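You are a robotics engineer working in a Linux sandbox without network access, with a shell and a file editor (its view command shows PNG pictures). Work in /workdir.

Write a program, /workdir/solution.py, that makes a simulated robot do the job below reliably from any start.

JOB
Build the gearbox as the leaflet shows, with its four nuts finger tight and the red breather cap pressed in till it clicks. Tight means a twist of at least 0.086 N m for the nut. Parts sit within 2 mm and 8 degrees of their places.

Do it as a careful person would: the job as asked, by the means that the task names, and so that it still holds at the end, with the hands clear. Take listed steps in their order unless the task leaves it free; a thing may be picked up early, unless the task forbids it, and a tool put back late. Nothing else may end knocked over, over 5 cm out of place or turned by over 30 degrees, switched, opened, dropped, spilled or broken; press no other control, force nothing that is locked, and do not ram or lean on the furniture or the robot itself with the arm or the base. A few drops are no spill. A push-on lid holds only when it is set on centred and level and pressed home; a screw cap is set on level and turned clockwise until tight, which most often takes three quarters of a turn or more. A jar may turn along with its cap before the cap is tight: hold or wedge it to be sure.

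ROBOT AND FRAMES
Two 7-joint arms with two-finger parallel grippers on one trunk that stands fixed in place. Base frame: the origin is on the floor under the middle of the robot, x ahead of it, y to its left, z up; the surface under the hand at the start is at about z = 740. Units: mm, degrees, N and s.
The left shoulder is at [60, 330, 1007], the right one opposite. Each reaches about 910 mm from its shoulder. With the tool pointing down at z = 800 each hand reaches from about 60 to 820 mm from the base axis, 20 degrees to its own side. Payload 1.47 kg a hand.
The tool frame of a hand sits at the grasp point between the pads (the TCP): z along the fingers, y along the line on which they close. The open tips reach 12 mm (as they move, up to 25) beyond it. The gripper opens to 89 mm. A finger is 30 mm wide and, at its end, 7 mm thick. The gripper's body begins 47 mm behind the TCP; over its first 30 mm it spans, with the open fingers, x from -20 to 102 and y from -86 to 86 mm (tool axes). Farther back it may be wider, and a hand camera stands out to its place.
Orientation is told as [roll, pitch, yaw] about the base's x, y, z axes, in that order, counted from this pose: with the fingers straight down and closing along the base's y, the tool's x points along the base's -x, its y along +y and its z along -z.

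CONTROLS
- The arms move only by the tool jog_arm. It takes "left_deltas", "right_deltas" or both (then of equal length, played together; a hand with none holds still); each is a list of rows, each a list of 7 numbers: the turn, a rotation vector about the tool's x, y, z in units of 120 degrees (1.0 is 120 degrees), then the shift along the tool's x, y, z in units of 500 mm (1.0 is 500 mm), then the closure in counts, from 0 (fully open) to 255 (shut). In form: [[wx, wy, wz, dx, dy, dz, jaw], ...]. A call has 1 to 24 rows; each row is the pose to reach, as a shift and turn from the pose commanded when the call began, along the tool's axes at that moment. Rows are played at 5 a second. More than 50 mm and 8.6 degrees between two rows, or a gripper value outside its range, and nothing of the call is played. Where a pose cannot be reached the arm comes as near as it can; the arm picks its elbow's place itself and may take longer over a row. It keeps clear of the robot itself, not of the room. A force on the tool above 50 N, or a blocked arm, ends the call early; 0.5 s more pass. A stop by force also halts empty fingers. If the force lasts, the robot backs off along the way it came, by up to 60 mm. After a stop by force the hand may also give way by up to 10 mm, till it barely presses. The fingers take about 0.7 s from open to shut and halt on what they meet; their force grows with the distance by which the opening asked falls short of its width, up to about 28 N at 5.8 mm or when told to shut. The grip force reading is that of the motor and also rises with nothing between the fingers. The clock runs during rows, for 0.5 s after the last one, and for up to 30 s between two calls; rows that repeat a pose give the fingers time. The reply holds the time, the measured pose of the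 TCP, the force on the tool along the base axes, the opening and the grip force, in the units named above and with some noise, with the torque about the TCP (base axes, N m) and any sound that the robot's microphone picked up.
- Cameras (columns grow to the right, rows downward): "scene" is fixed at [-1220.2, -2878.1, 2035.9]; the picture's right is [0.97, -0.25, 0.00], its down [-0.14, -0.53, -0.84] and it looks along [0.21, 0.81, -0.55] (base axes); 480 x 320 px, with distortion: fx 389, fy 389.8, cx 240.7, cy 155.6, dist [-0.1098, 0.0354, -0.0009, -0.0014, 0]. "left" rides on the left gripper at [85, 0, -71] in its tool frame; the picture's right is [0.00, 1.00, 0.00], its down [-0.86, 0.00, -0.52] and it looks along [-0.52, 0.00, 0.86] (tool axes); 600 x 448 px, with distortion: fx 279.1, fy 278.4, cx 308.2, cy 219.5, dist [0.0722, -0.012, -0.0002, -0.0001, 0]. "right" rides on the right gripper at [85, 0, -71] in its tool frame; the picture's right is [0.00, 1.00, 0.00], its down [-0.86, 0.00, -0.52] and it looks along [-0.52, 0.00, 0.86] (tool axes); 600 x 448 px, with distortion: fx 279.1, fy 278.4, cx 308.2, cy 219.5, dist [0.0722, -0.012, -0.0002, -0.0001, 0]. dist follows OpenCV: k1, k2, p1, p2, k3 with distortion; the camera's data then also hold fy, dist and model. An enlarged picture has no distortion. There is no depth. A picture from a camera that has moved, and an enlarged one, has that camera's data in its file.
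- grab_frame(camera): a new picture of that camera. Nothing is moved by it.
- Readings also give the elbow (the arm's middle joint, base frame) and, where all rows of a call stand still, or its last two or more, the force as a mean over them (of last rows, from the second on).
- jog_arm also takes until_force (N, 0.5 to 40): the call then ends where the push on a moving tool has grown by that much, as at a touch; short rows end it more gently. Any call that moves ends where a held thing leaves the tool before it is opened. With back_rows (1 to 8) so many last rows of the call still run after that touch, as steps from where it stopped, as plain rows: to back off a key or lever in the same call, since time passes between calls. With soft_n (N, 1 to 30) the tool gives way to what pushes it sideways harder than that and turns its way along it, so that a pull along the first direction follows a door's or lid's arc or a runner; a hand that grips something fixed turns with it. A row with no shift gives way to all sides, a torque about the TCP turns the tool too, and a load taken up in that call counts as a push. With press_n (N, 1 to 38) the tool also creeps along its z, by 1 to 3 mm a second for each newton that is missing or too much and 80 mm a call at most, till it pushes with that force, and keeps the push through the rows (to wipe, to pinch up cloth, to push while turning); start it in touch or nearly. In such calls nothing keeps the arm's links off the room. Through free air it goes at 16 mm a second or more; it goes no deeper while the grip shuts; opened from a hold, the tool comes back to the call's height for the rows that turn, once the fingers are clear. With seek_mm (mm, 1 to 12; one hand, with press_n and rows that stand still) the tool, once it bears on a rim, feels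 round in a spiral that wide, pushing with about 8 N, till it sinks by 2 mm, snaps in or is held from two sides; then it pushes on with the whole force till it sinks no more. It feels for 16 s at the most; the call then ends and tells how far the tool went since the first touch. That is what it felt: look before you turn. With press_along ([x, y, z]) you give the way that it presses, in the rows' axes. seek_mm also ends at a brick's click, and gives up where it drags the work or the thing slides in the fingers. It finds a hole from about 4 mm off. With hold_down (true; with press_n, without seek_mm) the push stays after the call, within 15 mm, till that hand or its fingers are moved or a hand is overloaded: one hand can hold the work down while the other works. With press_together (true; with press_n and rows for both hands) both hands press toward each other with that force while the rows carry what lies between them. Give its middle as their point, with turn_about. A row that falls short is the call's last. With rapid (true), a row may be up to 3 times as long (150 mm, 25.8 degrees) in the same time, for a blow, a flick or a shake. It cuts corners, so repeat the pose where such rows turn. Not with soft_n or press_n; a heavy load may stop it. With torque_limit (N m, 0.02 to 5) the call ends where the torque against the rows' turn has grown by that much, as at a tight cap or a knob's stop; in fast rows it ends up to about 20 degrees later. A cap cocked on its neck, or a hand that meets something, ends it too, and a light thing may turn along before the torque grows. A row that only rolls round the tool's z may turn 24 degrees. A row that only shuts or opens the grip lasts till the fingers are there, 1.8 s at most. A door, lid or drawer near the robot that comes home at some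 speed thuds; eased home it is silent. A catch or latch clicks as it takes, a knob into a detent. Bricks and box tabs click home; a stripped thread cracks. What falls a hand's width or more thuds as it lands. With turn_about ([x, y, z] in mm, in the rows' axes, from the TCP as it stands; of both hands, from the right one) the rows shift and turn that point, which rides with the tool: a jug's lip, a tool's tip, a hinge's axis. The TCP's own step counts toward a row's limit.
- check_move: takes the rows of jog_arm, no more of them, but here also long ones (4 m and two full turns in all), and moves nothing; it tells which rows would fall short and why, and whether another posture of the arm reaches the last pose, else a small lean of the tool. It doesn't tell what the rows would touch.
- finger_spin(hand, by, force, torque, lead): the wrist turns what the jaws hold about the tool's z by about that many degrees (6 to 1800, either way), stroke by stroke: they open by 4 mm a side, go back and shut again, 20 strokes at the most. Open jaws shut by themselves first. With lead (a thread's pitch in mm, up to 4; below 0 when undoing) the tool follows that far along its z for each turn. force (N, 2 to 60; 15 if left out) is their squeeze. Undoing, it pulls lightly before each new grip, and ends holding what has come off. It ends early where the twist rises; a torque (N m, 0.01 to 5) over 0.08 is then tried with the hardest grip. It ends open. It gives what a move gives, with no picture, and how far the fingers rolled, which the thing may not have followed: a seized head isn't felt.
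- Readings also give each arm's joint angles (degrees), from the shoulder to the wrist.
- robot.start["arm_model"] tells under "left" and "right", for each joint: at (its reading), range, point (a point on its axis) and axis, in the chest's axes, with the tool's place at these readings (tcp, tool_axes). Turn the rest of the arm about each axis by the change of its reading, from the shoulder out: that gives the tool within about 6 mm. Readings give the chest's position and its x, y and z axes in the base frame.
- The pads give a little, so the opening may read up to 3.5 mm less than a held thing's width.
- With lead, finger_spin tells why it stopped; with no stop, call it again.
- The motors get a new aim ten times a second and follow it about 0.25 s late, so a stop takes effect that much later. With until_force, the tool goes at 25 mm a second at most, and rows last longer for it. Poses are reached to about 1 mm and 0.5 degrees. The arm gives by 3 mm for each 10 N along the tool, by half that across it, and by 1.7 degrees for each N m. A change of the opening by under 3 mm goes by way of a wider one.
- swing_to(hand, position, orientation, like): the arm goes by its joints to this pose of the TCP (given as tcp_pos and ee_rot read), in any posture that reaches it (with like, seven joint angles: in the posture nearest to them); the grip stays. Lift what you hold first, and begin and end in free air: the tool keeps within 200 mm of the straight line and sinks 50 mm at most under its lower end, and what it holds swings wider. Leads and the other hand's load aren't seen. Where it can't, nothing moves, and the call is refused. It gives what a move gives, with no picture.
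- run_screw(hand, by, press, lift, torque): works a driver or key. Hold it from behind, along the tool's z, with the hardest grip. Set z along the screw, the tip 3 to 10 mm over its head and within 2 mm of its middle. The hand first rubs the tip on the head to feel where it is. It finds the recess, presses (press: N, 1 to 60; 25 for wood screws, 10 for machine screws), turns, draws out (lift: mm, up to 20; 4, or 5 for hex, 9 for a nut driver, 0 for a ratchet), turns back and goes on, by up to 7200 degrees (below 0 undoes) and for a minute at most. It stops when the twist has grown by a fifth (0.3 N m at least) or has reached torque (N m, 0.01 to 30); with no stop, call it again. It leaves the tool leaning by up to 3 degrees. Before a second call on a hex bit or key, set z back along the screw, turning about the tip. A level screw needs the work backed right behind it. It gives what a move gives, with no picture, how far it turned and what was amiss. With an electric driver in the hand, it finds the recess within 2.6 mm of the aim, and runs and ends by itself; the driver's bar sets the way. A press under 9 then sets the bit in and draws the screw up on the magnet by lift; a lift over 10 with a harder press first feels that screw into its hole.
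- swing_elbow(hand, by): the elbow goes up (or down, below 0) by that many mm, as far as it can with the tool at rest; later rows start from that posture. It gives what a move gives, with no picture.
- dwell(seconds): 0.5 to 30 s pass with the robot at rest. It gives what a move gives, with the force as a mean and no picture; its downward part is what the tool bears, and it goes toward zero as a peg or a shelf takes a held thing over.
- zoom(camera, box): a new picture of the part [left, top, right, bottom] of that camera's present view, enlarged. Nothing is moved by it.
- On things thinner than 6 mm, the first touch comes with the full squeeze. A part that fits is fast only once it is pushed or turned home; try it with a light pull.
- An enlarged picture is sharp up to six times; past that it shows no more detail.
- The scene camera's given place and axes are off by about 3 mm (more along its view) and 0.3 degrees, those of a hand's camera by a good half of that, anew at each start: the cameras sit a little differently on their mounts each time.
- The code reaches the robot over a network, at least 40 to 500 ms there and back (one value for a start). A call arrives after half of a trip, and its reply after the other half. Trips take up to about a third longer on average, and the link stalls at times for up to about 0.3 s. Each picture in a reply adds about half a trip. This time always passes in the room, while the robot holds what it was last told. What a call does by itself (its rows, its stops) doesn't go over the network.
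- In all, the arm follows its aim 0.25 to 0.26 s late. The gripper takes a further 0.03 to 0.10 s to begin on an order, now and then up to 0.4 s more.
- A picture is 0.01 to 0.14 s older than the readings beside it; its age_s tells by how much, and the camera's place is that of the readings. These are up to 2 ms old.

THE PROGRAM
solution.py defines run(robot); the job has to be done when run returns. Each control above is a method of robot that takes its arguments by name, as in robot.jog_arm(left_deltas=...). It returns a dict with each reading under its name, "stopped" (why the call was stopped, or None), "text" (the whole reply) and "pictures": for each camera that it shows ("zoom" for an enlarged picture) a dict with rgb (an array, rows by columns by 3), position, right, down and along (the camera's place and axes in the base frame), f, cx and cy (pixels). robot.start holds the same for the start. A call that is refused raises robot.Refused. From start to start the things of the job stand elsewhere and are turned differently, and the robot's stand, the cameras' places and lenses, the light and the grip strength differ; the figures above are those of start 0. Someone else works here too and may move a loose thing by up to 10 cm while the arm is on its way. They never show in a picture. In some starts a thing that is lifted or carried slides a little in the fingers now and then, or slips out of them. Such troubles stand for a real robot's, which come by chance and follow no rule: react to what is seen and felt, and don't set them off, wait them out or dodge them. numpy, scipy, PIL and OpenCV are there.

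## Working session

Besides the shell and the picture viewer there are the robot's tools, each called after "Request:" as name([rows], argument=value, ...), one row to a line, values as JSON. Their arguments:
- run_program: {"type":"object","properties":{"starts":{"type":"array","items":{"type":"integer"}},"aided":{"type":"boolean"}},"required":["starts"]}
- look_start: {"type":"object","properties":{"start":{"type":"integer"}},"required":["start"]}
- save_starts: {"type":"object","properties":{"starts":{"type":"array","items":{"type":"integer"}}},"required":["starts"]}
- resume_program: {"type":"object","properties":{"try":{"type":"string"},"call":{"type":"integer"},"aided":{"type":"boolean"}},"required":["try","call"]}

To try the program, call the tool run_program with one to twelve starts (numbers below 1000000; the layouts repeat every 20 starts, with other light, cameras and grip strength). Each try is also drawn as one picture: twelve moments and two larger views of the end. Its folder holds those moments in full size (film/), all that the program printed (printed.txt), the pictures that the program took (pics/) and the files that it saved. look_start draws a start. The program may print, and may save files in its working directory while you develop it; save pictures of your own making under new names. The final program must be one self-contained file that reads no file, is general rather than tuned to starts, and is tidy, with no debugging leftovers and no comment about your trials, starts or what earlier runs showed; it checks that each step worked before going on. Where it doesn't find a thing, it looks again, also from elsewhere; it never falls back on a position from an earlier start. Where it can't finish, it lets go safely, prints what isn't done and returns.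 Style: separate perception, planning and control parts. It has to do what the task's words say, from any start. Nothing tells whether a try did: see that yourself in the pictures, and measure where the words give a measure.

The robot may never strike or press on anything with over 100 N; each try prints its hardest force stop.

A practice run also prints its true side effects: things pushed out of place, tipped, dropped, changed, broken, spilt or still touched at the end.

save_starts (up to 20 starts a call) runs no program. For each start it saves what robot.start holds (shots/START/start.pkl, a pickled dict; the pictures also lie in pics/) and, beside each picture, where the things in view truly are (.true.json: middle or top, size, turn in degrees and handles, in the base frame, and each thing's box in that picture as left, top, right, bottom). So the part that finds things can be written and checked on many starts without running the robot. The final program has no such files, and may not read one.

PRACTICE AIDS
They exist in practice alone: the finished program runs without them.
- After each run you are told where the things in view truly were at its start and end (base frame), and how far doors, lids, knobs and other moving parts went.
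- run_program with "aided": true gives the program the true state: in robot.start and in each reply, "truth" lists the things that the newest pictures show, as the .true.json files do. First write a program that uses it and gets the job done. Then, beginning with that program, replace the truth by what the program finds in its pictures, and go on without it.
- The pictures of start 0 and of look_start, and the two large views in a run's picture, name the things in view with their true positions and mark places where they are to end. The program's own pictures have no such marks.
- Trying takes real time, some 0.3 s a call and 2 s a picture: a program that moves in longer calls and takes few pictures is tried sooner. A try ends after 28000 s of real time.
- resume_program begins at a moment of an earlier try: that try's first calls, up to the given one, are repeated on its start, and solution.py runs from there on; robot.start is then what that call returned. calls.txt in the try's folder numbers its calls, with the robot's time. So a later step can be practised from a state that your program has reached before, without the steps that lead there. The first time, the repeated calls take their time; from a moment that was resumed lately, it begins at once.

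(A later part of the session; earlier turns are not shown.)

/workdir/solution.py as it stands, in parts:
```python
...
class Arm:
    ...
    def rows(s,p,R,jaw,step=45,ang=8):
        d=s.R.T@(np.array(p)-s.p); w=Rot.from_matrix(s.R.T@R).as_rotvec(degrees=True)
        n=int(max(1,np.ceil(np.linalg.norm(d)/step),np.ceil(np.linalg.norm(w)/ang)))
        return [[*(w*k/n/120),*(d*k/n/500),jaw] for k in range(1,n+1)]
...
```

View /workdir/view/a.png

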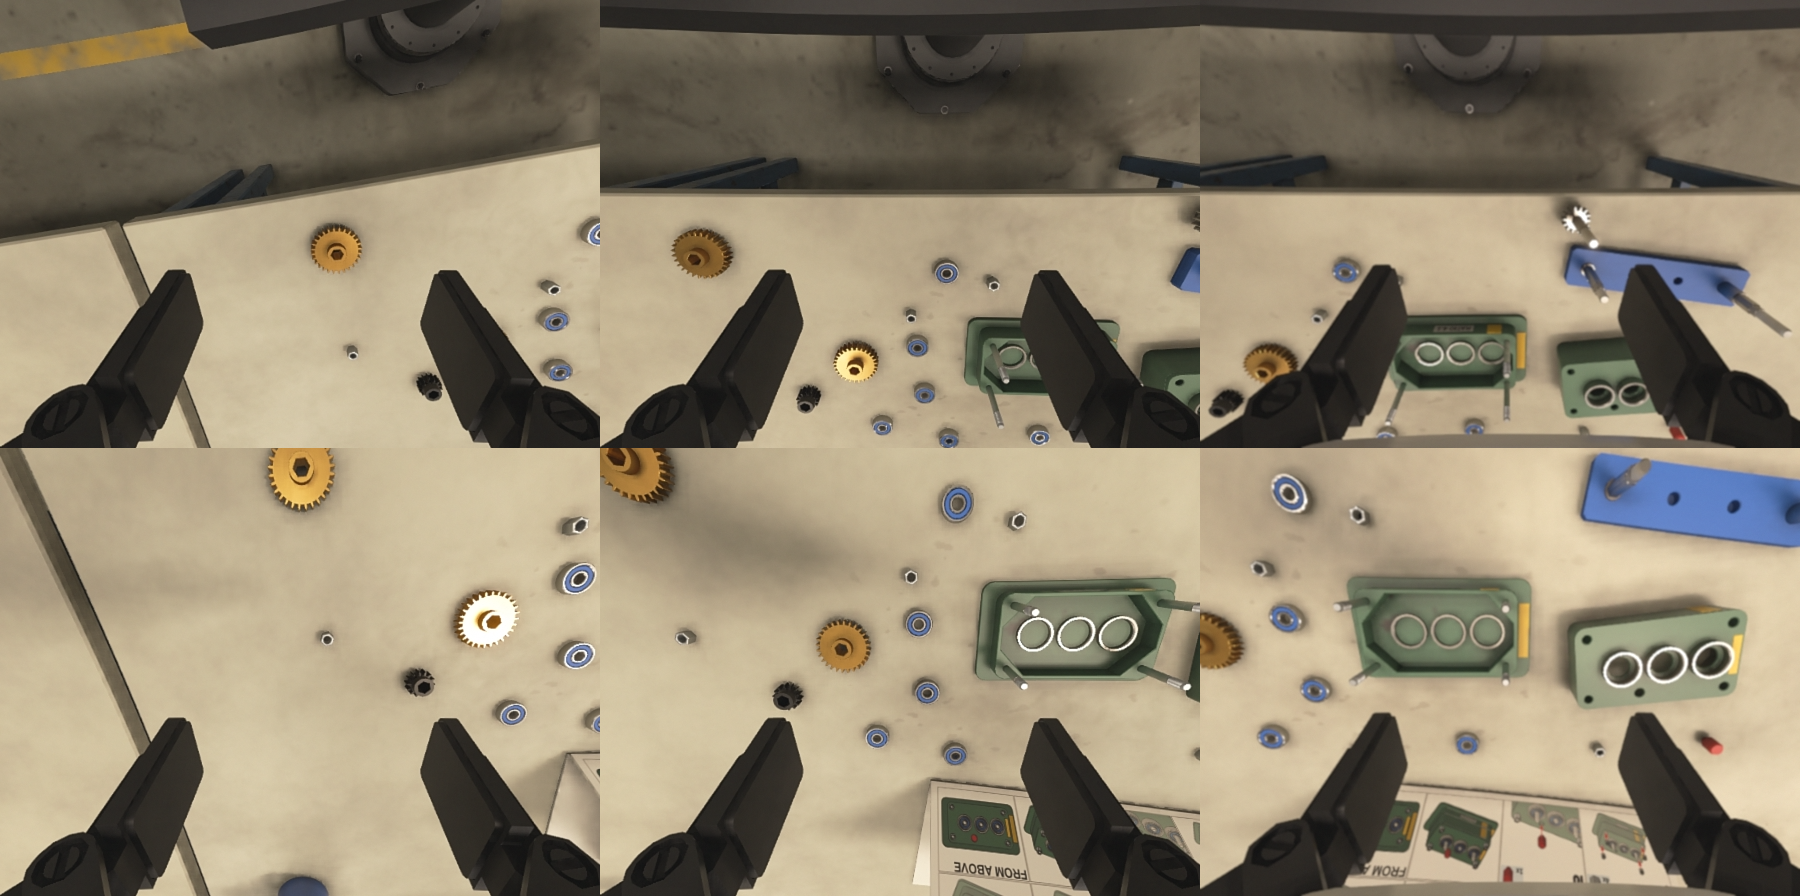

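```bash
cd /workdir; mkdir -p src
cat > src/a_geometry.py <<'E'
"""Builds the two-stage gearbox of the leaflet with two arms and their hand cameras.

The file has five parts: geometry, perception, planning, control and the job itself.
Lengths are in mm, angles in degrees and forces in N. A frame is a 4 x 4 matrix; a hand
pose is the vector [x, y, z, roll, pitch, yaw] with a yaw that is not wrapped.
"""
from dataclasses import dataclass

import cv2
import numpy as np
from scipy.optimize import least_squares
from scipy.spatial.transform import Rotation


# ======================================================================================
# Geometry
# ======================================================================================

UP = np.array([0.0, 0.0, 1.0])


def frame(position=(0, 0, 0), yaw=0.0, pitch=0.0, roll=0.0):
    result = np.eye(4)
    result[:3, :3] = Rotation.from_euler("xyz", [roll, pitch, yaw], degrees=True).as_matrix()
    result[:3, 3] = position
    return result


def nudge(change):
    """The frame of a small change: a shift and a rotation vector."""
    result = np.eye(4)
    result[:3, :3] = Rotation.from_rotvec(change[3:], degrees=True).as_matrix()
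    result[:3, 3] = change[:3]
    return result


def change_between(first, second):
    """The shift and rotation vector, in the first frame's axes, that lead to the second."""
    step = np.linalg.inv(first) @ second
    return np.r_[step[:3, 3], Rotation.from_matrix(step[:3, :3]).as_rotvec(degrees=True)]


def apply(placed, points):
    return np.asarray(points, float) @ placed[:3, :3].T + placed[:3, 3]


def raised(placed, by):
    return frame((0, 0, by)) @ placed


def heading(placed):
    return float(np.degrees(np.arctan2(placed[1, 0], placed[0, 0])))


def lean(placed):
    return float(np.degrees(np.arccos(np.clip(placed[2, 2], -1, 1))))


def apart(first, second):
    """The level distance between two frames."""
    return float(np.linalg.norm(first[:2, 3] - second[:2, 3]))


def wrap(angle, period=360.0):
    return (angle + period / 2) % period - period / 2


def unit(vectors):
    return vectors / np.maximum(np.linalg.norm(vectors, axis=-1, keepdims=True), 1e-9)


def spokes(angles):
    radians = np.radians(np.asarray(angles, float))
    return np.stack([np.cos(radians), np.sin(radians), np.zeros_like(radians)], axis=-1)


FINGERS_DOWN = np.diag([-1.0, 1.0, -1.0, 1.0])
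CAMERA_MOUNT = frame((85.1, 0, -71.3), pitch=-31.1) @ frame(yaw=90)
FULL_OPENING = 89.0
SIDE_SIGN = {"left": 1.0, "right": -1.0}


def tool_frame(pose):
    return frame(pose[:3], pose[5], pose[4], pose[3]) @ FINGERS_DOWN


def tool_pose(tool, near_yaw):
    """The hand pose of a tool frame, with its yaw on the branch next to near_yaw."""
    roll, pitch, yaw = Rotation.from_matrix((tool @ FINGERS_DOWN)[:3, :3]).as_euler(
        "xyz", degrees=True)
    return np.r_[tool[:3, 3], roll, pitch, near_yaw + wrap(yaw - near_yaw)]


def above(pose, by):
    return pose + np.array([0, 0, by, 0, 0, 0.0])


def tip_reach(opening):
    """How far the fingertips stand beyond the TCP; they swing on 55 mm links."""
    return float(np.sqrt(55.0 ** 2 - (opening / 2 - 9.0) ** 2) - 29.85)


def shoulder(side):
    return np.array([60.0, 330.0 * SIDE_SIGN[side], 1007.0])


def bearing_from_shoulder(side, position):
    offset = np.asarray(position)[:2] - shoulder(side)[:2]
    return float(np.degrees(np.arctan2(offset[1], offset[0])))

E
cat > dev/t_survey.py <<'E'
import pickle
LOG=open('log.txt','w')
def note(*a): print(*a,file=LOG,flush=True)
np.set_printoptions(suppress=True,precision=2,linewidth=200)
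class Arm:
    def __init__(s,robot,side): s.r=robot;s.side=side;s.last=robot.start;s.jaw=0
    @property
    def pose(s):
        p=s.last[s.side+'_tcp_pos'];r=s.last[s.side+'_ee_rot']
        near=bearing_from_shoulder(s.side,p)+SIDE_SIGN[s.side]*(s.last[s.side+'_joint angles'][6]+180)
        return np.r_[p,r[:2],near+wrap(r[2]-near)]
    def move(s,*way,rest=2,step=45,**k):
        cur=s.pose;base=tool_frame(cur);path=[]
        for w in way:
            d=w-cur;n=max(np.linalg.norm(d[:3])/step,np.linalg.norm(d[3:])/8)
            sp=np.r_[.5,np.ones(max(0,int(np.ceil(n-1.25)))),.5,.25] if n>.3 else np.ones(1)
            path+=[cur+d*t for t in np.cumsum(sp)/sp.sum()];cur=w
        path+=[cur]*rest
        for i in range(0,len(path),22):
            ch=[change_between(base,tool_frame(p)) for p in path[i:i+22]]
            s.last=s.r.jog_arm(**{s.side+'_deltas':[[*map(float,c[3:]/120),*map(float,c[:3]/500),s.jaw] for c in ch]},**k)
            base=tool_frame(path[i:i+22][-1])
        note(s.side,s.last['clock'],cur,'err',s.pose-cur,s.last[s.side+'_joint angles'],s.last['stopped'],[ (k,v) for k,v in s.last.items() if 'short' in k or 'reach' in k])
    def swing(s,p,like):
        try: s.last=s.r.swing_to(hand=s.side,position=list(map(float,p[:3])),orientation=[0.,float(p[4]),float(wrap(p[5]))],like=like)
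        except s.r.Refused as e: note('refused',e)
        note('swing',s.last['clock'],s.pose-p,s.last[s.side+'_joint angles'],s.last[s.side+'_elbow'])
def run(robot):
    arms=[Arm(robot,'right'),Arm(robot,'left')];log=[]
    rng=np.random.default_rng(int(robot.start['left_tcp_pos'][0]*10))
    def park(A): return np.array([380,450*SIDE_SIGN[A.side],1000,0,0,90*SIDE_SIGN[A.side]])
    for A in arms: A.swing(park(A),[-20,-25,0,135,0,70,-110])
    for A in arms:
        g=SIDE_SIGN[A.side]
        for x,y in ((360,470),(590,420),(360,270),(590,170),(400,30)):
            A.move(np.array([x,g*y,985,0,10,g*90]),rest=3)
            r=robot.grab_frame(camera=A.side);log.append((A.side,r['pictures'][A.side],r.get('truth')))
        T=np.array([rng.uniform(380,520),rng.uniform(-50,100),880,0,0,g*90]);v=rng.integers(3)
        back=[[0,0,8,0,0,0],[-4,3*g,8,0,0,-g*1.5],[0,0,16,0,0,0]][v]
        note('variant',v)
        for i in range(4): A.move(T+back,T+back,T+np.array(back)/2,T+np.array(back)/5,T)
        A.move(above(T,-12),step=3)
        A.move(above(T,100),park(A))
    pickle.dump(log,open('log.pkl','wb'))
E
cat src/a_geometry.py dev/t_survey.py > solution.py
```

```text
(no output)
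```

Request:
run_program(starts=[4,10,13,15,17,7], aided=true)

```text
start 4: the program ran to its end; ended at 61 s after 34 calls; force stops 0; side effects: none; picture: runs/006_start4/film.png
truly, at the start (base frame, mm): ball bearing middle [346.0, -49.0, 744.0], turned -104.0 degrees; ball bearing middle [372.0, 106.0, 744.0], turned -108.0 degrees; ball bearing middle [478.0, -141.0, 744.0], turned -78.0 degrees; ball bearing middle [398.0, -67.0, 744.0], turned -15.0 degrees; ball bearing middle [413.0, -138.0, 744.0], turned -125.0 degrees; ball bearing middle [704.0, -268.0, 744.0], turned 84.0 degrees; pinion shaft middle [596.0, 171.0, 782.0], turned 166.0 degrees; short shaft middle [324.0, 237.0, 779.0], turned -92.0 degrees; long shaft middle [330.0, 402.0, 787.0], turned -92.0 degrees; large gear middle [382.0, -241.0, 750.0], turned 7.0 degrees; small gear middle [300.0, 5.0, 750.0], turned 28.0 degrees; large gear middle [518.0, -352.0, 750.0], turned 126.0 degrees; gearbox cover middle [580.0, 314.0, 763.0], turned -174.0 degrees; nut middle [652.0, -360.0, 746.0], turned -166.0 degrees; nut middle [657.0, -319.0, 746.0], turned 25.0 degrees; nut middle [466.0, -247.0, 746.0], turned -160.0 degrees
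truly, at the end (base frame, mm): ball bearing middle [346.0, -49.0, 744.0], turned -104.0 degrees; ball bearing middle [372.0, 106.0, 744.0], turned -108.0 degrees; ball bearing middle [478.0, -141.0, 744.0], turned -78.0 degrees; ball bearing middle [398.0, -67.0, 744.0], turned -15.0 degrees; ball bearing middle [413.0, -138.0, 744.0], turned -125.0 degrees; pinion shaft middle [596.0, 171.0, 782.0], turned 166.0 degrees; short shaft middle [324.0, 237.0, 779.0], turned -92.0 degrees; long shaft middle [330.0, 402.0, 787.0], turned -92.0 degrees; large gear middle [382.0, -241.0, 750.0], turned 7.0 degrees; small gear middle [300.0, 5.0, 750.0], turned 28.0 degrees; large gear middle [518.0, -352.0, 750.0], turned 126.0 degrees; gearbox cover middle [580.0, 314.0, 763.0], turned -174.0 degrees; nut middle [652.0, -360.0, 746.0], turned -166.0 degrees; nut middle [657.0, -319.0, 746.0], turned 25.0 degrees; breather cap middle [403.0, 203.0, 751.0], turned 75.0 degrees; shaft block middle [327.0, 320.0, 746.0], turned -92.0 degrees

start 10: the program ran to its end; ended at 69 s after 34 calls; force stops 0; side effects: none; picture: runs/006_start10/film.png
truly, at the start (base frame, mm): ball bearing middle [279.0, -52.0, 744.0], turned 171.0 degrees; ball bearing middle [548.0, -225.0, 744.0], turned -84.0 degrees; ball bearing middle [333.0, -93.0, 744.0], turned 11.0 degrees; ball bearing middle [354.0, -180.0, 744.0], turned -9.0 degrees; ball bearing middle [331.0, -263.0, 744.0], turned 167.0 degrees; ball bearing middle [461.0, -282.0, 744.0], turned -4.0 degrees; pinion shaft middle [370.0, 403.0, 782.0], turned -180.0 degrees; short shaft middle [311.0, 259.0, 779.0], turned -83.0 degrees; long shaft middle [290.0, 422.0, 787.0], turned -83.0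 degrees; large gear middle [432.0, -135.0, 750.0], turned 44.0 degrees; small gear middle [342.0, -319.0, 750.0], turned -137.0 degrees; large gear middle [608.0, -358.0, 750.0], turned 47.0 degrees; gearbox cover middle [458.0, 248.0, 763.0], turned 45.0 degrees; nut middle [240.0, 27.0, 746.0], turned -62.0 degrees; nut middle [487.0, -47.0, 746.0], turned -152.0 degrees; breather cap middle [250.0, 175.0, 751.0], turned 56.0 degrees
truly, at the end (base frame, mm): ball bearing middle [279.0, -52.0, 744.0], turned 171.0 degrees; ball bearing middle [548.0, -225.0, 744.0], turned -84.0 degrees; ball bearing middle [333.0, -93.0, 744.0], turned 11.0 degrees; ball bearing middle [354.0, -180.0, 744.0], turned -9.0 degrees; ball bearing middle [331.0, -263.0, 744.0], turned 167.0 degrees; ball bearing middle [461.0, -282.0, 744.0], turned -4.0 degrees; pinion shaft middle [370.0, 403.0, 782.0], turned -180.0 degrees; short shaft middle [311.0, 259.0, 779.0], turned -83.0 degrees; long shaft middle [290.0, 422.0, 787.0], turned -83.0 degrees; large gear middle [432.0, -135.0, 750.0], turned 44.0 degrees; small gear middle [342.0, -319.0, 750.0], turned -137.0 degrees; large gear middle [608.0, -358.0, 750.0], turned 47.0 degrees; gearbox cover middle [458.0, 248.0, 763.0], turned 45.0 degrees; nut middle [240.0, 27.0, 746.0], turned -62.0 degrees; nut middle [208.0, -128.0, 746.0], turned 80.0 degrees; nut middle [487.0, -47.0, 746.0], turned -152.0 degrees

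start 13: the program ran to its end; ended at 68 s after 34 calls; force stops 0; side effects: none; picture: runs/006_start13/film.png
truly, at the start (base frame, mm): ball bearing middle [324.0, -391.0, 744.0], turned -48.0 degrees; ball bearing middle [388.0, -308.0, 744.0], turned -20.0 degrees; ball bearing middle [530.0, -15.0, 744.0], turned -78.0 degrees; ball bearing middle [487.0, -447.0, 744.0], turned -23.0 degrees; pinion shaft middle [242.0, -18.0, 782.0], turned -148.0 degrees; short shaft middle [304.0, 100.0, 779.0], turned -80.0 degrees; long shaft middle [276.0, 263.0, 787.0], turned -80.0 degrees; large gear middle [322.0, -232.0, 750.0], turned -72.0 degrees; small gear middle [490.0, -167.0, 750.0], turned -107.0 degrees; large gear middle [224.0, -170.0, 750.0], turned -163.0 degrees; gearbox cover middle [469.0, 202.0, 763.0], turned 133.0 degrees; nut middle [475.0, -366.0, 746.0], turned 130.0 degrees; nut middle [539.0, -449.0, 746.0], turned -124.0 degrees; nut middle [554.0, -292.0, 746.0], turned 101.0 degrees; nut middle [520.0, -370.0, 746.0], turned 72.0 degrees; gear case middle [400.0, -50.0, 778.0], turned -90.0 degrees
truly, at the end (base frame, mm): ball bearing middle [324.0, -391.0, 744.0], turned -48.0 degrees; ball bearing middle [530.0, -15.0, 744.0], turned -78.0 degrees; ball bearing middle [487.0, -447.0, 744.0], turned -23.0 degrees; ball bearing middle [248.0, -359.0, 744.0], turned 9.0 degrees; pinion shaft middle [242.0, -18.0, 782.0], turned -148.0 degrees; short shaft middle [304.0, 100.0, 779.0], turned -80.0 degrees; long shaft middle [276.0, 263.0, 787.0], turned -80.0 degrees; large gear middle [224.0, -170.0, 750.0], turned -163.0 degrees; gearbox cover middle [469.0, 202.0, 763.0], turned 133.0 degrees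; nut middle [475.0, -366.0, 746.0], turned 130.0 degrees; nut middle [539.0, -449.0, 746.0], turned -124.0 degrees; nut middle [520.0, -370.0, 746.0], turned 72.0 degrees; breather cap middle [254.0, 316.0, 751.0], turned 121.0 degrees; shaft block middle [290.0, 182.0, 746.0], turned -80.0 degrees

start 15: the program ran to its end; ended at 73 s after 34 calls; force stops 0; side effects: none; picture: runs/006_start15/film.png
truly, at the start (base frame, mm): ball bearing middle [588.0, -499.0, 744.0], turned -75.0 degrees; ball bearing middle [449.0, -41.0, 744.0], turned -54.0 degrees; ball bearing middle [422.0, -242.0, 744.0], turned 107.0 degrees; ball bearing middle [602.0, -253.0, 744.0], turned -39.0 degrees; ball bearing middle [453.0, -104.0, 744.0], turned -20.0 degrees; ball bearing middle [496.0, -411.0, 744.0], turned -137.0 degrees; pinion shaft middle [485.0, 82.0, 782.0], turned -117.0 degrees; short shaft middle [508.0, 160.0, 779.0], turned -90.0 degrees; long shaft middle [507.0, 325.0, 787.0], turned -90.0 degrees; large gear middle [752.0, -14.0, 750.0], turned -113.0 degrees; small gear middle [682.0, -284.0, 750.0], turned 46.0 degrees; large gear middle [626.0, -383.0, 750.0], turned 160.0 degrees; gearbox cover middle [678.0, 280.0, 763.0], turned 95.0 degrees; nut middle [541.0, -192.0, 746.0], turned -163.0 degrees; nut middle [724.0, -180.0, 746.0], turned -143.0 degrees; nut middle [685.0, -225.0, 746.0], turned 116.0 degrees
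truly, at the end (base frame, mm): ball bearing middle [588.0, -499.0, 744.0], turned -75.0 degrees; ball bearing middle [449.0, -41.0, 744.0], turned -54.0 degrees; ball bearing middle [453.0, -104.0, 744.0], turned -20.0 degrees; ball bearing middle [496.0, -411.0, 744.0], turned -137.0 degrees; pinion shaft middle [485.0, 82.0, 782.0], turned -117.0 degrees; short shaft middle [508.0, 160.0, 779.0], turned -90.0 degrees; long shaft middle [507.0, 325.0, 787.0], turned -90.0 degrees; large gear middle [752.0, -14.0, 750.0], turned -113.0 degrees; large gear middle [626.0, -383.0, 750.0], turned 160.0 degrees; gearbox cover middle [678.0, 280.0, 763.0], turned 95.0 degrees; nut middle [689.0, -129.0, 746.0], turned -111.0 degrees; breather cap middle [675.0, 97.0, 751.0], turned -90.0 degrees; shaft block middle [507.0, 242.0, 746.0], turned -90.0 degrees

start 17: the program ran to its end; ended at 82 s after 34 calls; force stops 0; side effects: none; picture: runs/006_start17/film.png
truly, at the start (base frame, mm): ball bearing middle [633.0, -152.0, 744.0], turned 80.0 degrees; ball bearing middle [586.0, -266.0, 744.0], turned 171.0 degrees; ball bearing middle [833.0, -180.0, 744.0], turned 171.0 degrees; ball bearing middle [439.0, -190.0, 744.0], turned 74.0 degrees; ball bearing middle [483.0, 119.0, 744.0], turned -126.0 degrees; ball bearing middle [454.0, 50.0, 744.0], turned 78.0 degrees; pinion shaft middle [507.0, 178.0, 782.0], turned -104.0 degrees; short shaft middle [458.0, 317.0, 779.0], turned -122.0 degrees; long shaft middle [547.0, 456.0, 787.0], turned -122.0 degrees; large gear middle [794.0, -266.0, 750.0], turned 26.0 degrees; small gear middle [577.0, -114.0, 750.0], turned 34.0 degrees; large gear middle [697.0, -284.0, 750.0],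 turned 49.0 degrees; gearbox cover middle [658.0, 441.0, 763.0], turned -83.0 degrees; nut middle [522.0, -95.0, 746.0], turned 164.0 degrees; nut middle [529.0, -134.0, 746.0], turned -19.0 degrees; nut middle [488.0, -206.0, 746.0], turned 122.0 degrees
truly, at the end (base frame, mm): ball bearing middle [633.0, -152.0, 744.0], turned 80.0 degrees; ball bearing middle [483.0, 119.0, 744.0], turned -126.0 degrees; ball bearing middle [454.0, 50.0, 744.0], turned 78.0 degrees; pinion shaft middle [507.0, 178.0, 782.0], turned -104.0 degrees; short shaft middle [458.0, 317.0, 779.0], turned -122.0 degrees; long shaft middle [547.0, 456.0, 787.0], turned -122.0 degrees; small gear middle [577.0, -114.0, 750.0], turned 34.0 degrees; large gear middle [697.0, -284.0, 750.0], turned 49.0 degrees; gearbox cover middle [658.0, 441.0, 763.0], turned -83.0 degrees; nut middle [522.0, -95.0, 746.0], turned 164.0 degrees; nut middle [529.0, -134.0, 746.0], turned -19.0 degrees; nut middle [671.0, -74.0, 746.0], turned 171.0 degrees; breather cap middle [416.0, 134.0, 751.0], turned 150.0 degrees; shaft block middle [503.0, 387.0, 746.0], turned -122.0 degrees

start 7: the program ran to its end; ended at 74 s after 34 calls; force stops 0; side effects: none; picture: runs/006_start7/film.png
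truly, at the start (base frame, mm): ball bearing middle [422.0, -226.0, 744.0], turned -167.0 degrees; ball bearing middle [495.0, -456.0, 744.0], turned -23.0 degrees; ball bearing middle [484.0, -217.0, 744.0], turned -167.0 degrees; ball bearing middle [611.0, -247.0, 744.0], turned -4.0 degrees; ball bearing middle [632.0, -361.0, 744.0], turned 46.0 degrees; ball bearing middle [777.0, -314.0, 744.0], turned -32.0 degrees; pinion shaft middle [608.0, 440.0, 782.0], turned 120.0 degrees; short shaft middle [422.0, 263.0, 779.0], turned -95.0 degrees; long shaft middle [435.0, 427.0, 787.0], turned -95.0 degrees; large gear middle [619.0, -95.0, 750.0], turned 85.0 degrees; small gear middle [454.0, -35.0, 750.0], turned 178.0 degrees; large gear middle [718.0, -216.0, 750.0], turned 76.0 degrees; gearbox cover middle [620.0, 274.0, 763.0], turned 81.0 degrees; nut middle [537.0, -78.0, 746.0], turned 79.0 degrees; nut middle [710.0, 158.0, 746.0], turned -92.0 degrees; nut middle [742.0, 4.0, 746.0], turned -26.0 degrees
truly, at the end (base frame, mm): ball bearing middle [495.0, -456.0, 744.0], turned -23.0 degrees; ball bearing middle [632.0, -361.0, 744.0], turned 46.0 degrees; pinion shaft middle [608.0, 440.0, 782.0], turned 120.0 degrees; short shaft middle [422.0, 263.0, 779.0], turned -95.0 degrees; long shaft middle [435.0, 427.0, 787.0], turned -95.0 degrees; large gear middle [619.0, -95.0, 750.0], turned 85.0 degrees; small gear middle [454.0, -35.0, 750.0], turned 178.0 degrees; gearbox cover middle [620.0, 274.0, 763.0], turned 81.0 degrees; nut middle [537.0, -78.0, 746.0], turned 79.0 degrees; nut middle [710.0, 158.0, 746.0], turned -92.0 degrees; nut middle [742.0, 4.0, 746.0], turned -26.0 degrees; breather cap middle [369.0, 132.0, 751.0], turned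 -21.0 degrees; shaft block middle [429.0, 345.0, 746.0], turned -95.0 degrees
```

```bash
cd /workdir; head -19 runs/006_start4/log.txt | cut -c1-200; for d in runs/006*; do grep -A5 variant $d/log.txt | sed -e 's/.*err//' -e 's/\] \[.*/]/' | tr -s ' ' | tr '\n' ' ' | sed 's/--/\n/'; echo; done; ls -l --time-style=full-iso runs/006*/log.pkl
```

```text
swing 2.8 [ 0.1 -0.4 -0.5  0.1  0.1  0.1] [-20.4, -26.2, -0.2, 136.5, 0.0, 69.6, -110.7] [-16.5, -299.4, 1290.6]
swing 4.7 [-0.7  0.4 -0.2  0.1 -0.1  0.2] [-20.4, -26.2, -0.2, 136.5, -0.2, 69.7, -110.3] [-16.4, 301.9, 1292.2]
right 6.4 [ 360. -470.  985.    0.   10.  -90.] err [-0.7  0.4  0.9  0.  -0.3 -0.1] [-21.1, -24.5, -8.3, 136.8, 5.4, 72.2, -120.3] None []
right 9.1 [ 590. -420.  985.    0.   10.  -90.] err [ 0.2  0.  -0.7 -0.2  0.2 -0.2] [-12.4, 14.4, -1.4, 96.0, 10.7, 72.6, -107.2] None []
right 11.9 [ 360. -270.  985.    0.   10.  -90.] err [ 0.4 -0.7 -0.5  0.2  0.   0.2] [-5.3, -34.9, 7.9, 145.4, 15.5, 69.6, -94.5] None []
right 14.8 [ 590. -170.  985.    0.   10.  -90.] err [-1.1  0.2  0.  -0.2 -0.1 -0.3] [-0.6, 13.9, 15.4, 98.1, 6.5, 66.3, -78.0] None []
right 17.5 [400. -30. 985.   0.  10. -90.] err [ 0.5 -0.7 -0.8  0.   0.   0.2] [10.5, -9.2, 26.0, 124.7, 14.2, 58.4, -60.7] None []
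variant 0
right 20.3 [454.92  19.96 880.     0.     0.   -90.  ] err [-0.62  0.04  0.5  -0.1   0.1   0.2 ] [16.0, 18.1, 27.7, 111.1, -10.2, 53.2, -41.5] None []
right 22.3 [454.92  19.96 880.     0.     0.   -90.  ] err [ 0.08 -0.26  0.1   0.3   0.1  -0.3 ] [16.1, 17.9, 27.5, 111.4, -10.5, 52.7, -40.8] None []
right 24.3 [454.92  19.96 880.     0.     0.   -90.  ] err [ 0.18  0.14  0.1  -0.1   0.1   0.2 ] [16.1, 18.3, 27.7, 110.8, -10.3, 53.4, -41.5] None []
right 26.2 [454.92  19.96 880.     0.     0.   -90.  ] err [-0.12 -0.06 -0.3  -0.2   0.1   0.2 ] [16.1, 18.3, 27.6, 110.9, -10.3, 53.3, -41.5] None []
right 28.4 [454.92  19.96 868.     0.     0.   -90.  ] err [-0.12  0.34  0.4  -0.1  -0.4  -0.3 ] [16.7, 19.5, 27.1, 111.3, -11.4, 52.1, -40.1] None []
right 33.0 [ 380. -450. 1000.    0.    0.  -90.] err [ 0.1 -1.6 -1.3  0.4  0.1  0.1] [-9.7, -26.7, -9.6, 136.9, -4.4, 69.3, -106.8] None []
left 34.9 [360. 470. 985.   0.  10.  90.] err [ 0.7 -0.9  0.8 -0.3 -0.1 -0.2] [-20.8, -24.3, -8.5, 136.7, 5.6, 72.0, -120.6] None []
left 37.6 [590. 420. 985.   0.  10.  90.] err [ 0.2  1.1 -0.1  0.   0.  -0.1] [-12.3, 14.3, -1.6, 96.1, 10.6, 72.4, -107.4] None []
left 40.5 [360. 270. 985.   0.  10.  90.] err [-1.6 -0.9  0.   0.2  0.4  0.1] [-5.0, -35.0, 7.7, 145.4, 15.7, 70.0, -94.1] None []
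left 43.4 [590. 170. 985.   0.  10.  90.] err [ 1.4 -0.9 -0.4  0.1 -0.2  0.1] [-0.4, 14.4, 15.3, 97.5, 6.3, 66.3, -77.9] None []
left 46.3 [400.  30. 985.   0.  10.  90.] err [ 0.1  1.4 -0.6  0.1 -0.2  0.1] [10.8, -9.2, 25.8, 124.7, 14.0, 58.6, -60.3] None []
variant 0  [ 0.11 0.78 -1.5 -0.1 0.1 0. ]  [-0.29 -1.22 -0.3 0.3 0. 0. ]  [ 0.71 1.08 -0.2 -0.2 0. -0. ]  [-1.29 -0.02 -0.5 0.2 0. 0. ]  [ 0.41 -0.02 1.7 0.2 0. 0. ] 
 variant 2  [-0.27 0.53 0.7 -0.1 0. 0.1 ]  [ 0.53 -0.87 0. -0.1 0. 0.1 ]  [-0.87 0.43 0.5 0.2 0. 0.1 ]  [ 0.63 -0.67 -1.1 0.3 0. 0.1 ]  [ 0.83 -0.27 0.9 -0.2 0. 0. ] 
variant 1  [ 1.59 -2.33 -1.5 0.1 -0.1 -0.3 ]  [-1.21 0.27 0.3 0. -0.2 0.2 ]  [-1.11 -0.93 0.8 0. 0.2 0.2 ]  [ 0.39 -1.03 -0.1 0. -0.2 -0.1 ]  [ 0.99 0.27 -0.2 -0.1 0.2 0. ] 
 variant 1  [-1.14 -0.58 0.6 -0.2 0. 0. ]  [-1.44 0.02 0.3 -0.1 0. -0. ]  [ 1.26 0.32 0.2 0. 0. -0.3 ]  [-0.44 0.52 -0.2 0. 0. 0.1 ]  [ 0.46 -0.48 -1.4 0. 0. 0.1 ] 
variant 1  [ 0.04 -0.89 0.9 -0.1 0.1 -0.1 ]  [ 0.44 0.71 -0.3 -0.2 0. -0.2 ]  [-0.36 0.01 -0.2 0.2 -0.1 0.3 ]  [ 0.24 -0.19 0.7 0.1 0.1 -0.3 ]  [ 0.04 0.11 -0.5 0.1 0.1 0.2 ] 
 variant 0  [2.05 0.48 0. 0. 0.5 0. ]  [ 0.05 -0.12 0.5 -0.1 0. 0. ]  [-1.35 0.48 0. 0.1 -0.5 0. ]  [0.55 0.18 0. 0.1 0.1 0.1 ]  [ 0.45 -0.82 0.6 0.1 0.1 0.1 ] 
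variant 2  [-0.32 -1.92 -1. 0. -0.2 0.2 ]  [-0.82 1.28 0.6 -0.1 0.1 -0.1 ]  [ 1.18 -0.42 -1.1 -0.1 0.1 -0.1 ]  [-0.12 -0.22 0.7 -0.1 0.1 -0.1 ]  [-1.32 -0.12 1.4 0. -0.4 0.4 ] 
 variant 1  [ 0.25 -0.46 -1. 0.1 -0.1 0. ]  [ 0.25 0.54 0. 0. 0. -0.2 ]  [ 0.05 -0.66 -0.5 0. 0. 0. ]  [ 1.45 -0.76 -0.5 -0.1 0. 0. ]  [-1.35 1.14 1.5 -0.1 0. 0. ] 
variant 0  [-0.62 0.04 0.5 -0.1 0.1 0.2 ]  [ 0.08 -0.26 0.1 0.3 0.1 -0.3 ]  [ 0.18 0.14 0.1 -0.1 0.1 0.2 ]  [-0.12 -0.06 -0.3 -0.2 0.1 0.2 ]  [-0.12 0.34 0.4 -0.1 -0.4 -0.3 ] 
 variant 1  [ 0.34 -0.7 0.6 0. 0.2 -0.4 ]  [ 0.34 -0.1 -0.5 0. 0.2 0. ]  [-0.96 -0.3 -0.2 0. -0.3 0.3 ]  [ 0.44 0.2 -0.3 0. 0.2 -0.2 ]  [ 0.54 0.3 0.9 0. -0.3 0.3 ] 
variant 0  [-0.82 0.06 0. -0.2 -0.1 0.3 ]  [ 0.08 -0.34 -0.2 -0.2 0.3 -0.2 ]  [ 0.28 0.46 0.3 0.2 -0.2 0.3 ]  [-0.42 -0.54 -0.6 -0.2 -0.1 -0.2 ]  [-0.62 0.46 0.3 0.3 0.3 -0.1 ] 
 variant 0  [-0.64 -0.08 0.7 -0.3 0.1 0. ]  [ 0.36 -0.08 -0.2 0.2 0.1 0. ]  [-0.34 -0.88 0.6 0. -0.4 0. ]  [ 0.46 0.42 -0.5 0.1 0.1 0. ]  [-0.54 0.92 -0.1 0.1 0.1 0. ] 
-rw-r--r-- 1 agent agent 8091305 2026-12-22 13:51:28.811344535 +0000 runs/006_start10/log.pkl
-rw-r--r-- 1 agent agent 8091278 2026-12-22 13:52:07.987345967 +0000 runs/006_start13/log.pkl
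-rw-r--r-- 1 agent agent 8091215 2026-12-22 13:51:34.503344743 +0000 runs/006_start15/log.pkl
-rw-r--r-- 1 agent agent 8090389 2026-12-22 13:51:43.443345070 +0000 runs/006_start17/log.pkl
-rw-r--r-- 1 agent agent 8091348 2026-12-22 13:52:06.311345906 +0000 runs/006_start4/log.pkl
-rw-r--r-- 1 agent agent 8091096 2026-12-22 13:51:38.991344907 +0000 runs/006_start7/log.pkl
```

```bash
cd /workdir
python3 - <<'E'
s=open('dev/t_survey.py').read()
open('dev/t_head.py','w').write(s[:s.index('def run')])
E
cat src/a_geometry.py dev/t_head.py > solution.py; cat >> solution.py <<'E'
def run(robot):
    A=Arm(robot,'right')
    A.swing(np.array([450,-150,900,0,0,-90]),[20,-5,0,125,0,60,-70])
    key=round(robot.start['left_tcp_pos'][1])
    p0=A.pose;tot=np.zeros(6)
    def rel(rows,**k):
        nonlocal tot
        base=tool_frame(p0+tot)
        ch=[change_between(base,tool_frame(p0+tot+np.array(r,float))) for r in rows]
        A.last=robot.jog_arm(right_deltas=[[*map(float,c[3:]/120),*map(float,c[:3]/500),0] for c in ch],**k)
        tot=tot+rows[-1]
        note(A.last['clock'],tot,A.pose-p0-tot,A.last['right_joint angles'])
    if key==188:
        for ax,st in ((5,.1),(0,.3),(2,.3)):
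            for sg in (1,-1):
                for i in range(10): rel([np.eye(6)[ax]*st*sg]*2)
    else:
        z=np.eye(6)[2]
        for i in range(5): rel([z*8,z*8,z*4,z*1.6,z*0,z*0,z*0])
        for i in range(4): rel([z*0]*3)
        for i in range(5): rel([z*8]+[z*(8-k*.5) for k in range(17)])
        for i in range(8): rel([-z*k for k in (1,2,3,4)])
        for i in range(8): rel([-z*k for k in (1,2,3,4)],until_force=8)
        d=np.array([2,2,2,.7,.7,.7])
        for i in range(5): rel([d*(-.8)**k for k in range(14)]+[d*0])
E
```

```text
(no output)
```

Request:
run_program(starts=[0,1], aided=true)

```text
start 0: the program ran to its end; ended at 60 s after 61 calls; force stops 0; side effects: none; picture: runs/007_start0/film.png
truly, at the start (base frame, mm): ball bearing middle [647.0, -216.0, 744.0], turned 9.0 degrees; ball bearing middle [632.0, -80.0, 744.0], turned -167.0 degrees; ball bearing middle [459.0, -100.0, 744.0], turned -138.0 degrees; ball bearing middle [570.0, -125.0, 744.0], turned -53.0 degrees; ball bearing middle [588.0, -420.0, 744.0], turned -32.0 degrees; ball bearing middle [481.0, -191.0, 744.0], turned -95.0 degrees; pinion shaft middle [361.0, 238.0, 782.0], turned 67.0 degrees; short shaft middle [433.0, 145.0, 779.0], turned -94.0 degrees; long shaft middle [446.0, 310.0, 787.0], turned -94.0 degrees; large gear middle [785.0, -308.0, 750.0], turned 35.0 degrees; small gear middle [690.0, -6.0, 750.0], turned 174.0 degrees; large gear middle [531.0, -333.0, 750.0], turned 146.0 degrees; gearbox cover middle [657.0, 401.0, 763.0], turned -110.0 degrees; nut middle [429.0, 73.0, 746.0], turned -173.0 degrees; nut middle [640.0, 9.0, 746.0], turned 50.0 degrees; nut middle [379.0, -331.0, 746.0], turned -11.0 degrees
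truly, at the end (base frame, mm): ball bearing middle [647.0, -216.0, 744.0], turned 9.0 degrees; ball bearing middle [632.0, -80.0, 744.0], turned -167.0 degrees; ball bearing middle [459.0, -100.0, 744.0], turned -138.0 degrees; ball bearing middle [570.0, -125.0, 744.0], turned -53.0 degrees; ball bearing middle [588.0, -420.0, 744.0], turned -32.0 degrees; ball bearing middle [481.0, -191.0, 744.0], turned -95.0 degrees; pinion shaft middle [361.0, 238.0, 782.0], turned 67.0 degrees; short shaft middle [433.0, 145.0, 779.0], turned -94.0 degrees; long shaft middle [446.0, 310.0, 787.0], turned -94.0 degrees; large gear middle [785.0, -308.0, 750.0], turned 35.0 degrees; small gear middle [690.0, -6.0, 750.0], turned 174.0 degrees; large gear middle [531.0, -333.0, 750.0], turned 146.0 degrees; gearbox cover middle [657.0, 401.0, 763.0], turned -110.0 degrees; nut middle [429.0, 73.0, 746.0], turned -173.0 degrees; nut middle [640.0, 9.0, 746.0], turned 50.0 degrees; nut middle [379.0, -331.0, 746.0], turned -11.0 degrees

start 1: the program ran to its end; ended at 80 s after 36 calls; force stops 0; side effects: none; picture: runs/007_start1/film.png
truly, at the start (base frame, mm): ball bearing middle [426.0, -76.0, 744.0], turned 143.0 degrees; ball bearing middle [682.0, -162.0, 744.0], turned 123.0 degrees; ball bearing middle [620.0, -100.0, 744.0], turned 48.0 degrees; ball bearing middle [696.0, 69.0, 744.0], turned 67.0 degrees; ball bearing middle [707.0, -63.0, 744.0], turned -72.0 degrees; ball bearing middle [538.0, -111.0, 744.0], turned -94.0 degrees; pinion shaft middle [355.0, 195.0, 782.0], turned 165.0 degrees; short shaft middle [420.0, 215.0, 779.0], turned -98.0 degrees; long shaft middle [443.0, 378.0, 787.0], turned -98.0 degrees; large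 gear middle [563.0, -194.0, 750.0], turned -167.0 degrees; small gear middle [624.0, -264.0, 750.0], turned -177.0 degrees; large gear middle [400.0, -361.0, 750.0], turned -34.0 degrees; gearbox cover middle [577.0, 270.0, 763.0], turned -83.0 degrees; nut middle [704.0, 236.0, 746.0], turned 95.0 degrees; nut middle [441.0, -19.0, 746.0], turned 175.0 degrees; nut middle [490.0, -119.0, 746.0], turned 63.0 degrees
truly, at the end (base frame, mm): ball bearing middle [426.0, -76.0, 744.0], turned 143.0 degrees; ball bearing middle [682.0, -162.0, 744.0], turned 123.0 degrees; ball bearing middle [620.0, -100.0, 744.0], turned 48.0 degrees; ball bearing middle [696.0, 69.0, 744.0], turned 67.0 degrees; ball bearing middle [707.0, -63.0, 744.0], turned -72.0 degrees; ball bearing middle [538.0, -111.0, 744.0], turned -94.0 degrees; pinion shaft middle [355.0, 195.0, 782.0], turned 165.0 degrees; short shaft middle [420.0, 215.0, 779.0], turned -98.0 degrees; long shaft middle [443.0, 378.0, 787.0], turned -98.0 degrees; large gear middle [563.0, -194.0, 750.0], turned -167.0 degrees; small gear middle [624.0, -264.0, 750.0], turned -177.0 degrees; large gear middle [400.0, -361.0, 750.0], turned -34.0 degrees; gearbox cover middle [577.0, 270.0, 763.0], turned -83.0 degrees; nut middle [704.0, 236.0, 746.0], turned 95.0 degrees; nut middle [441.0, -19.0, 746.0], turned 175.0 degrees; nut middle [490.0, -119.0, 746.0], turned 63.0 degrees
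```

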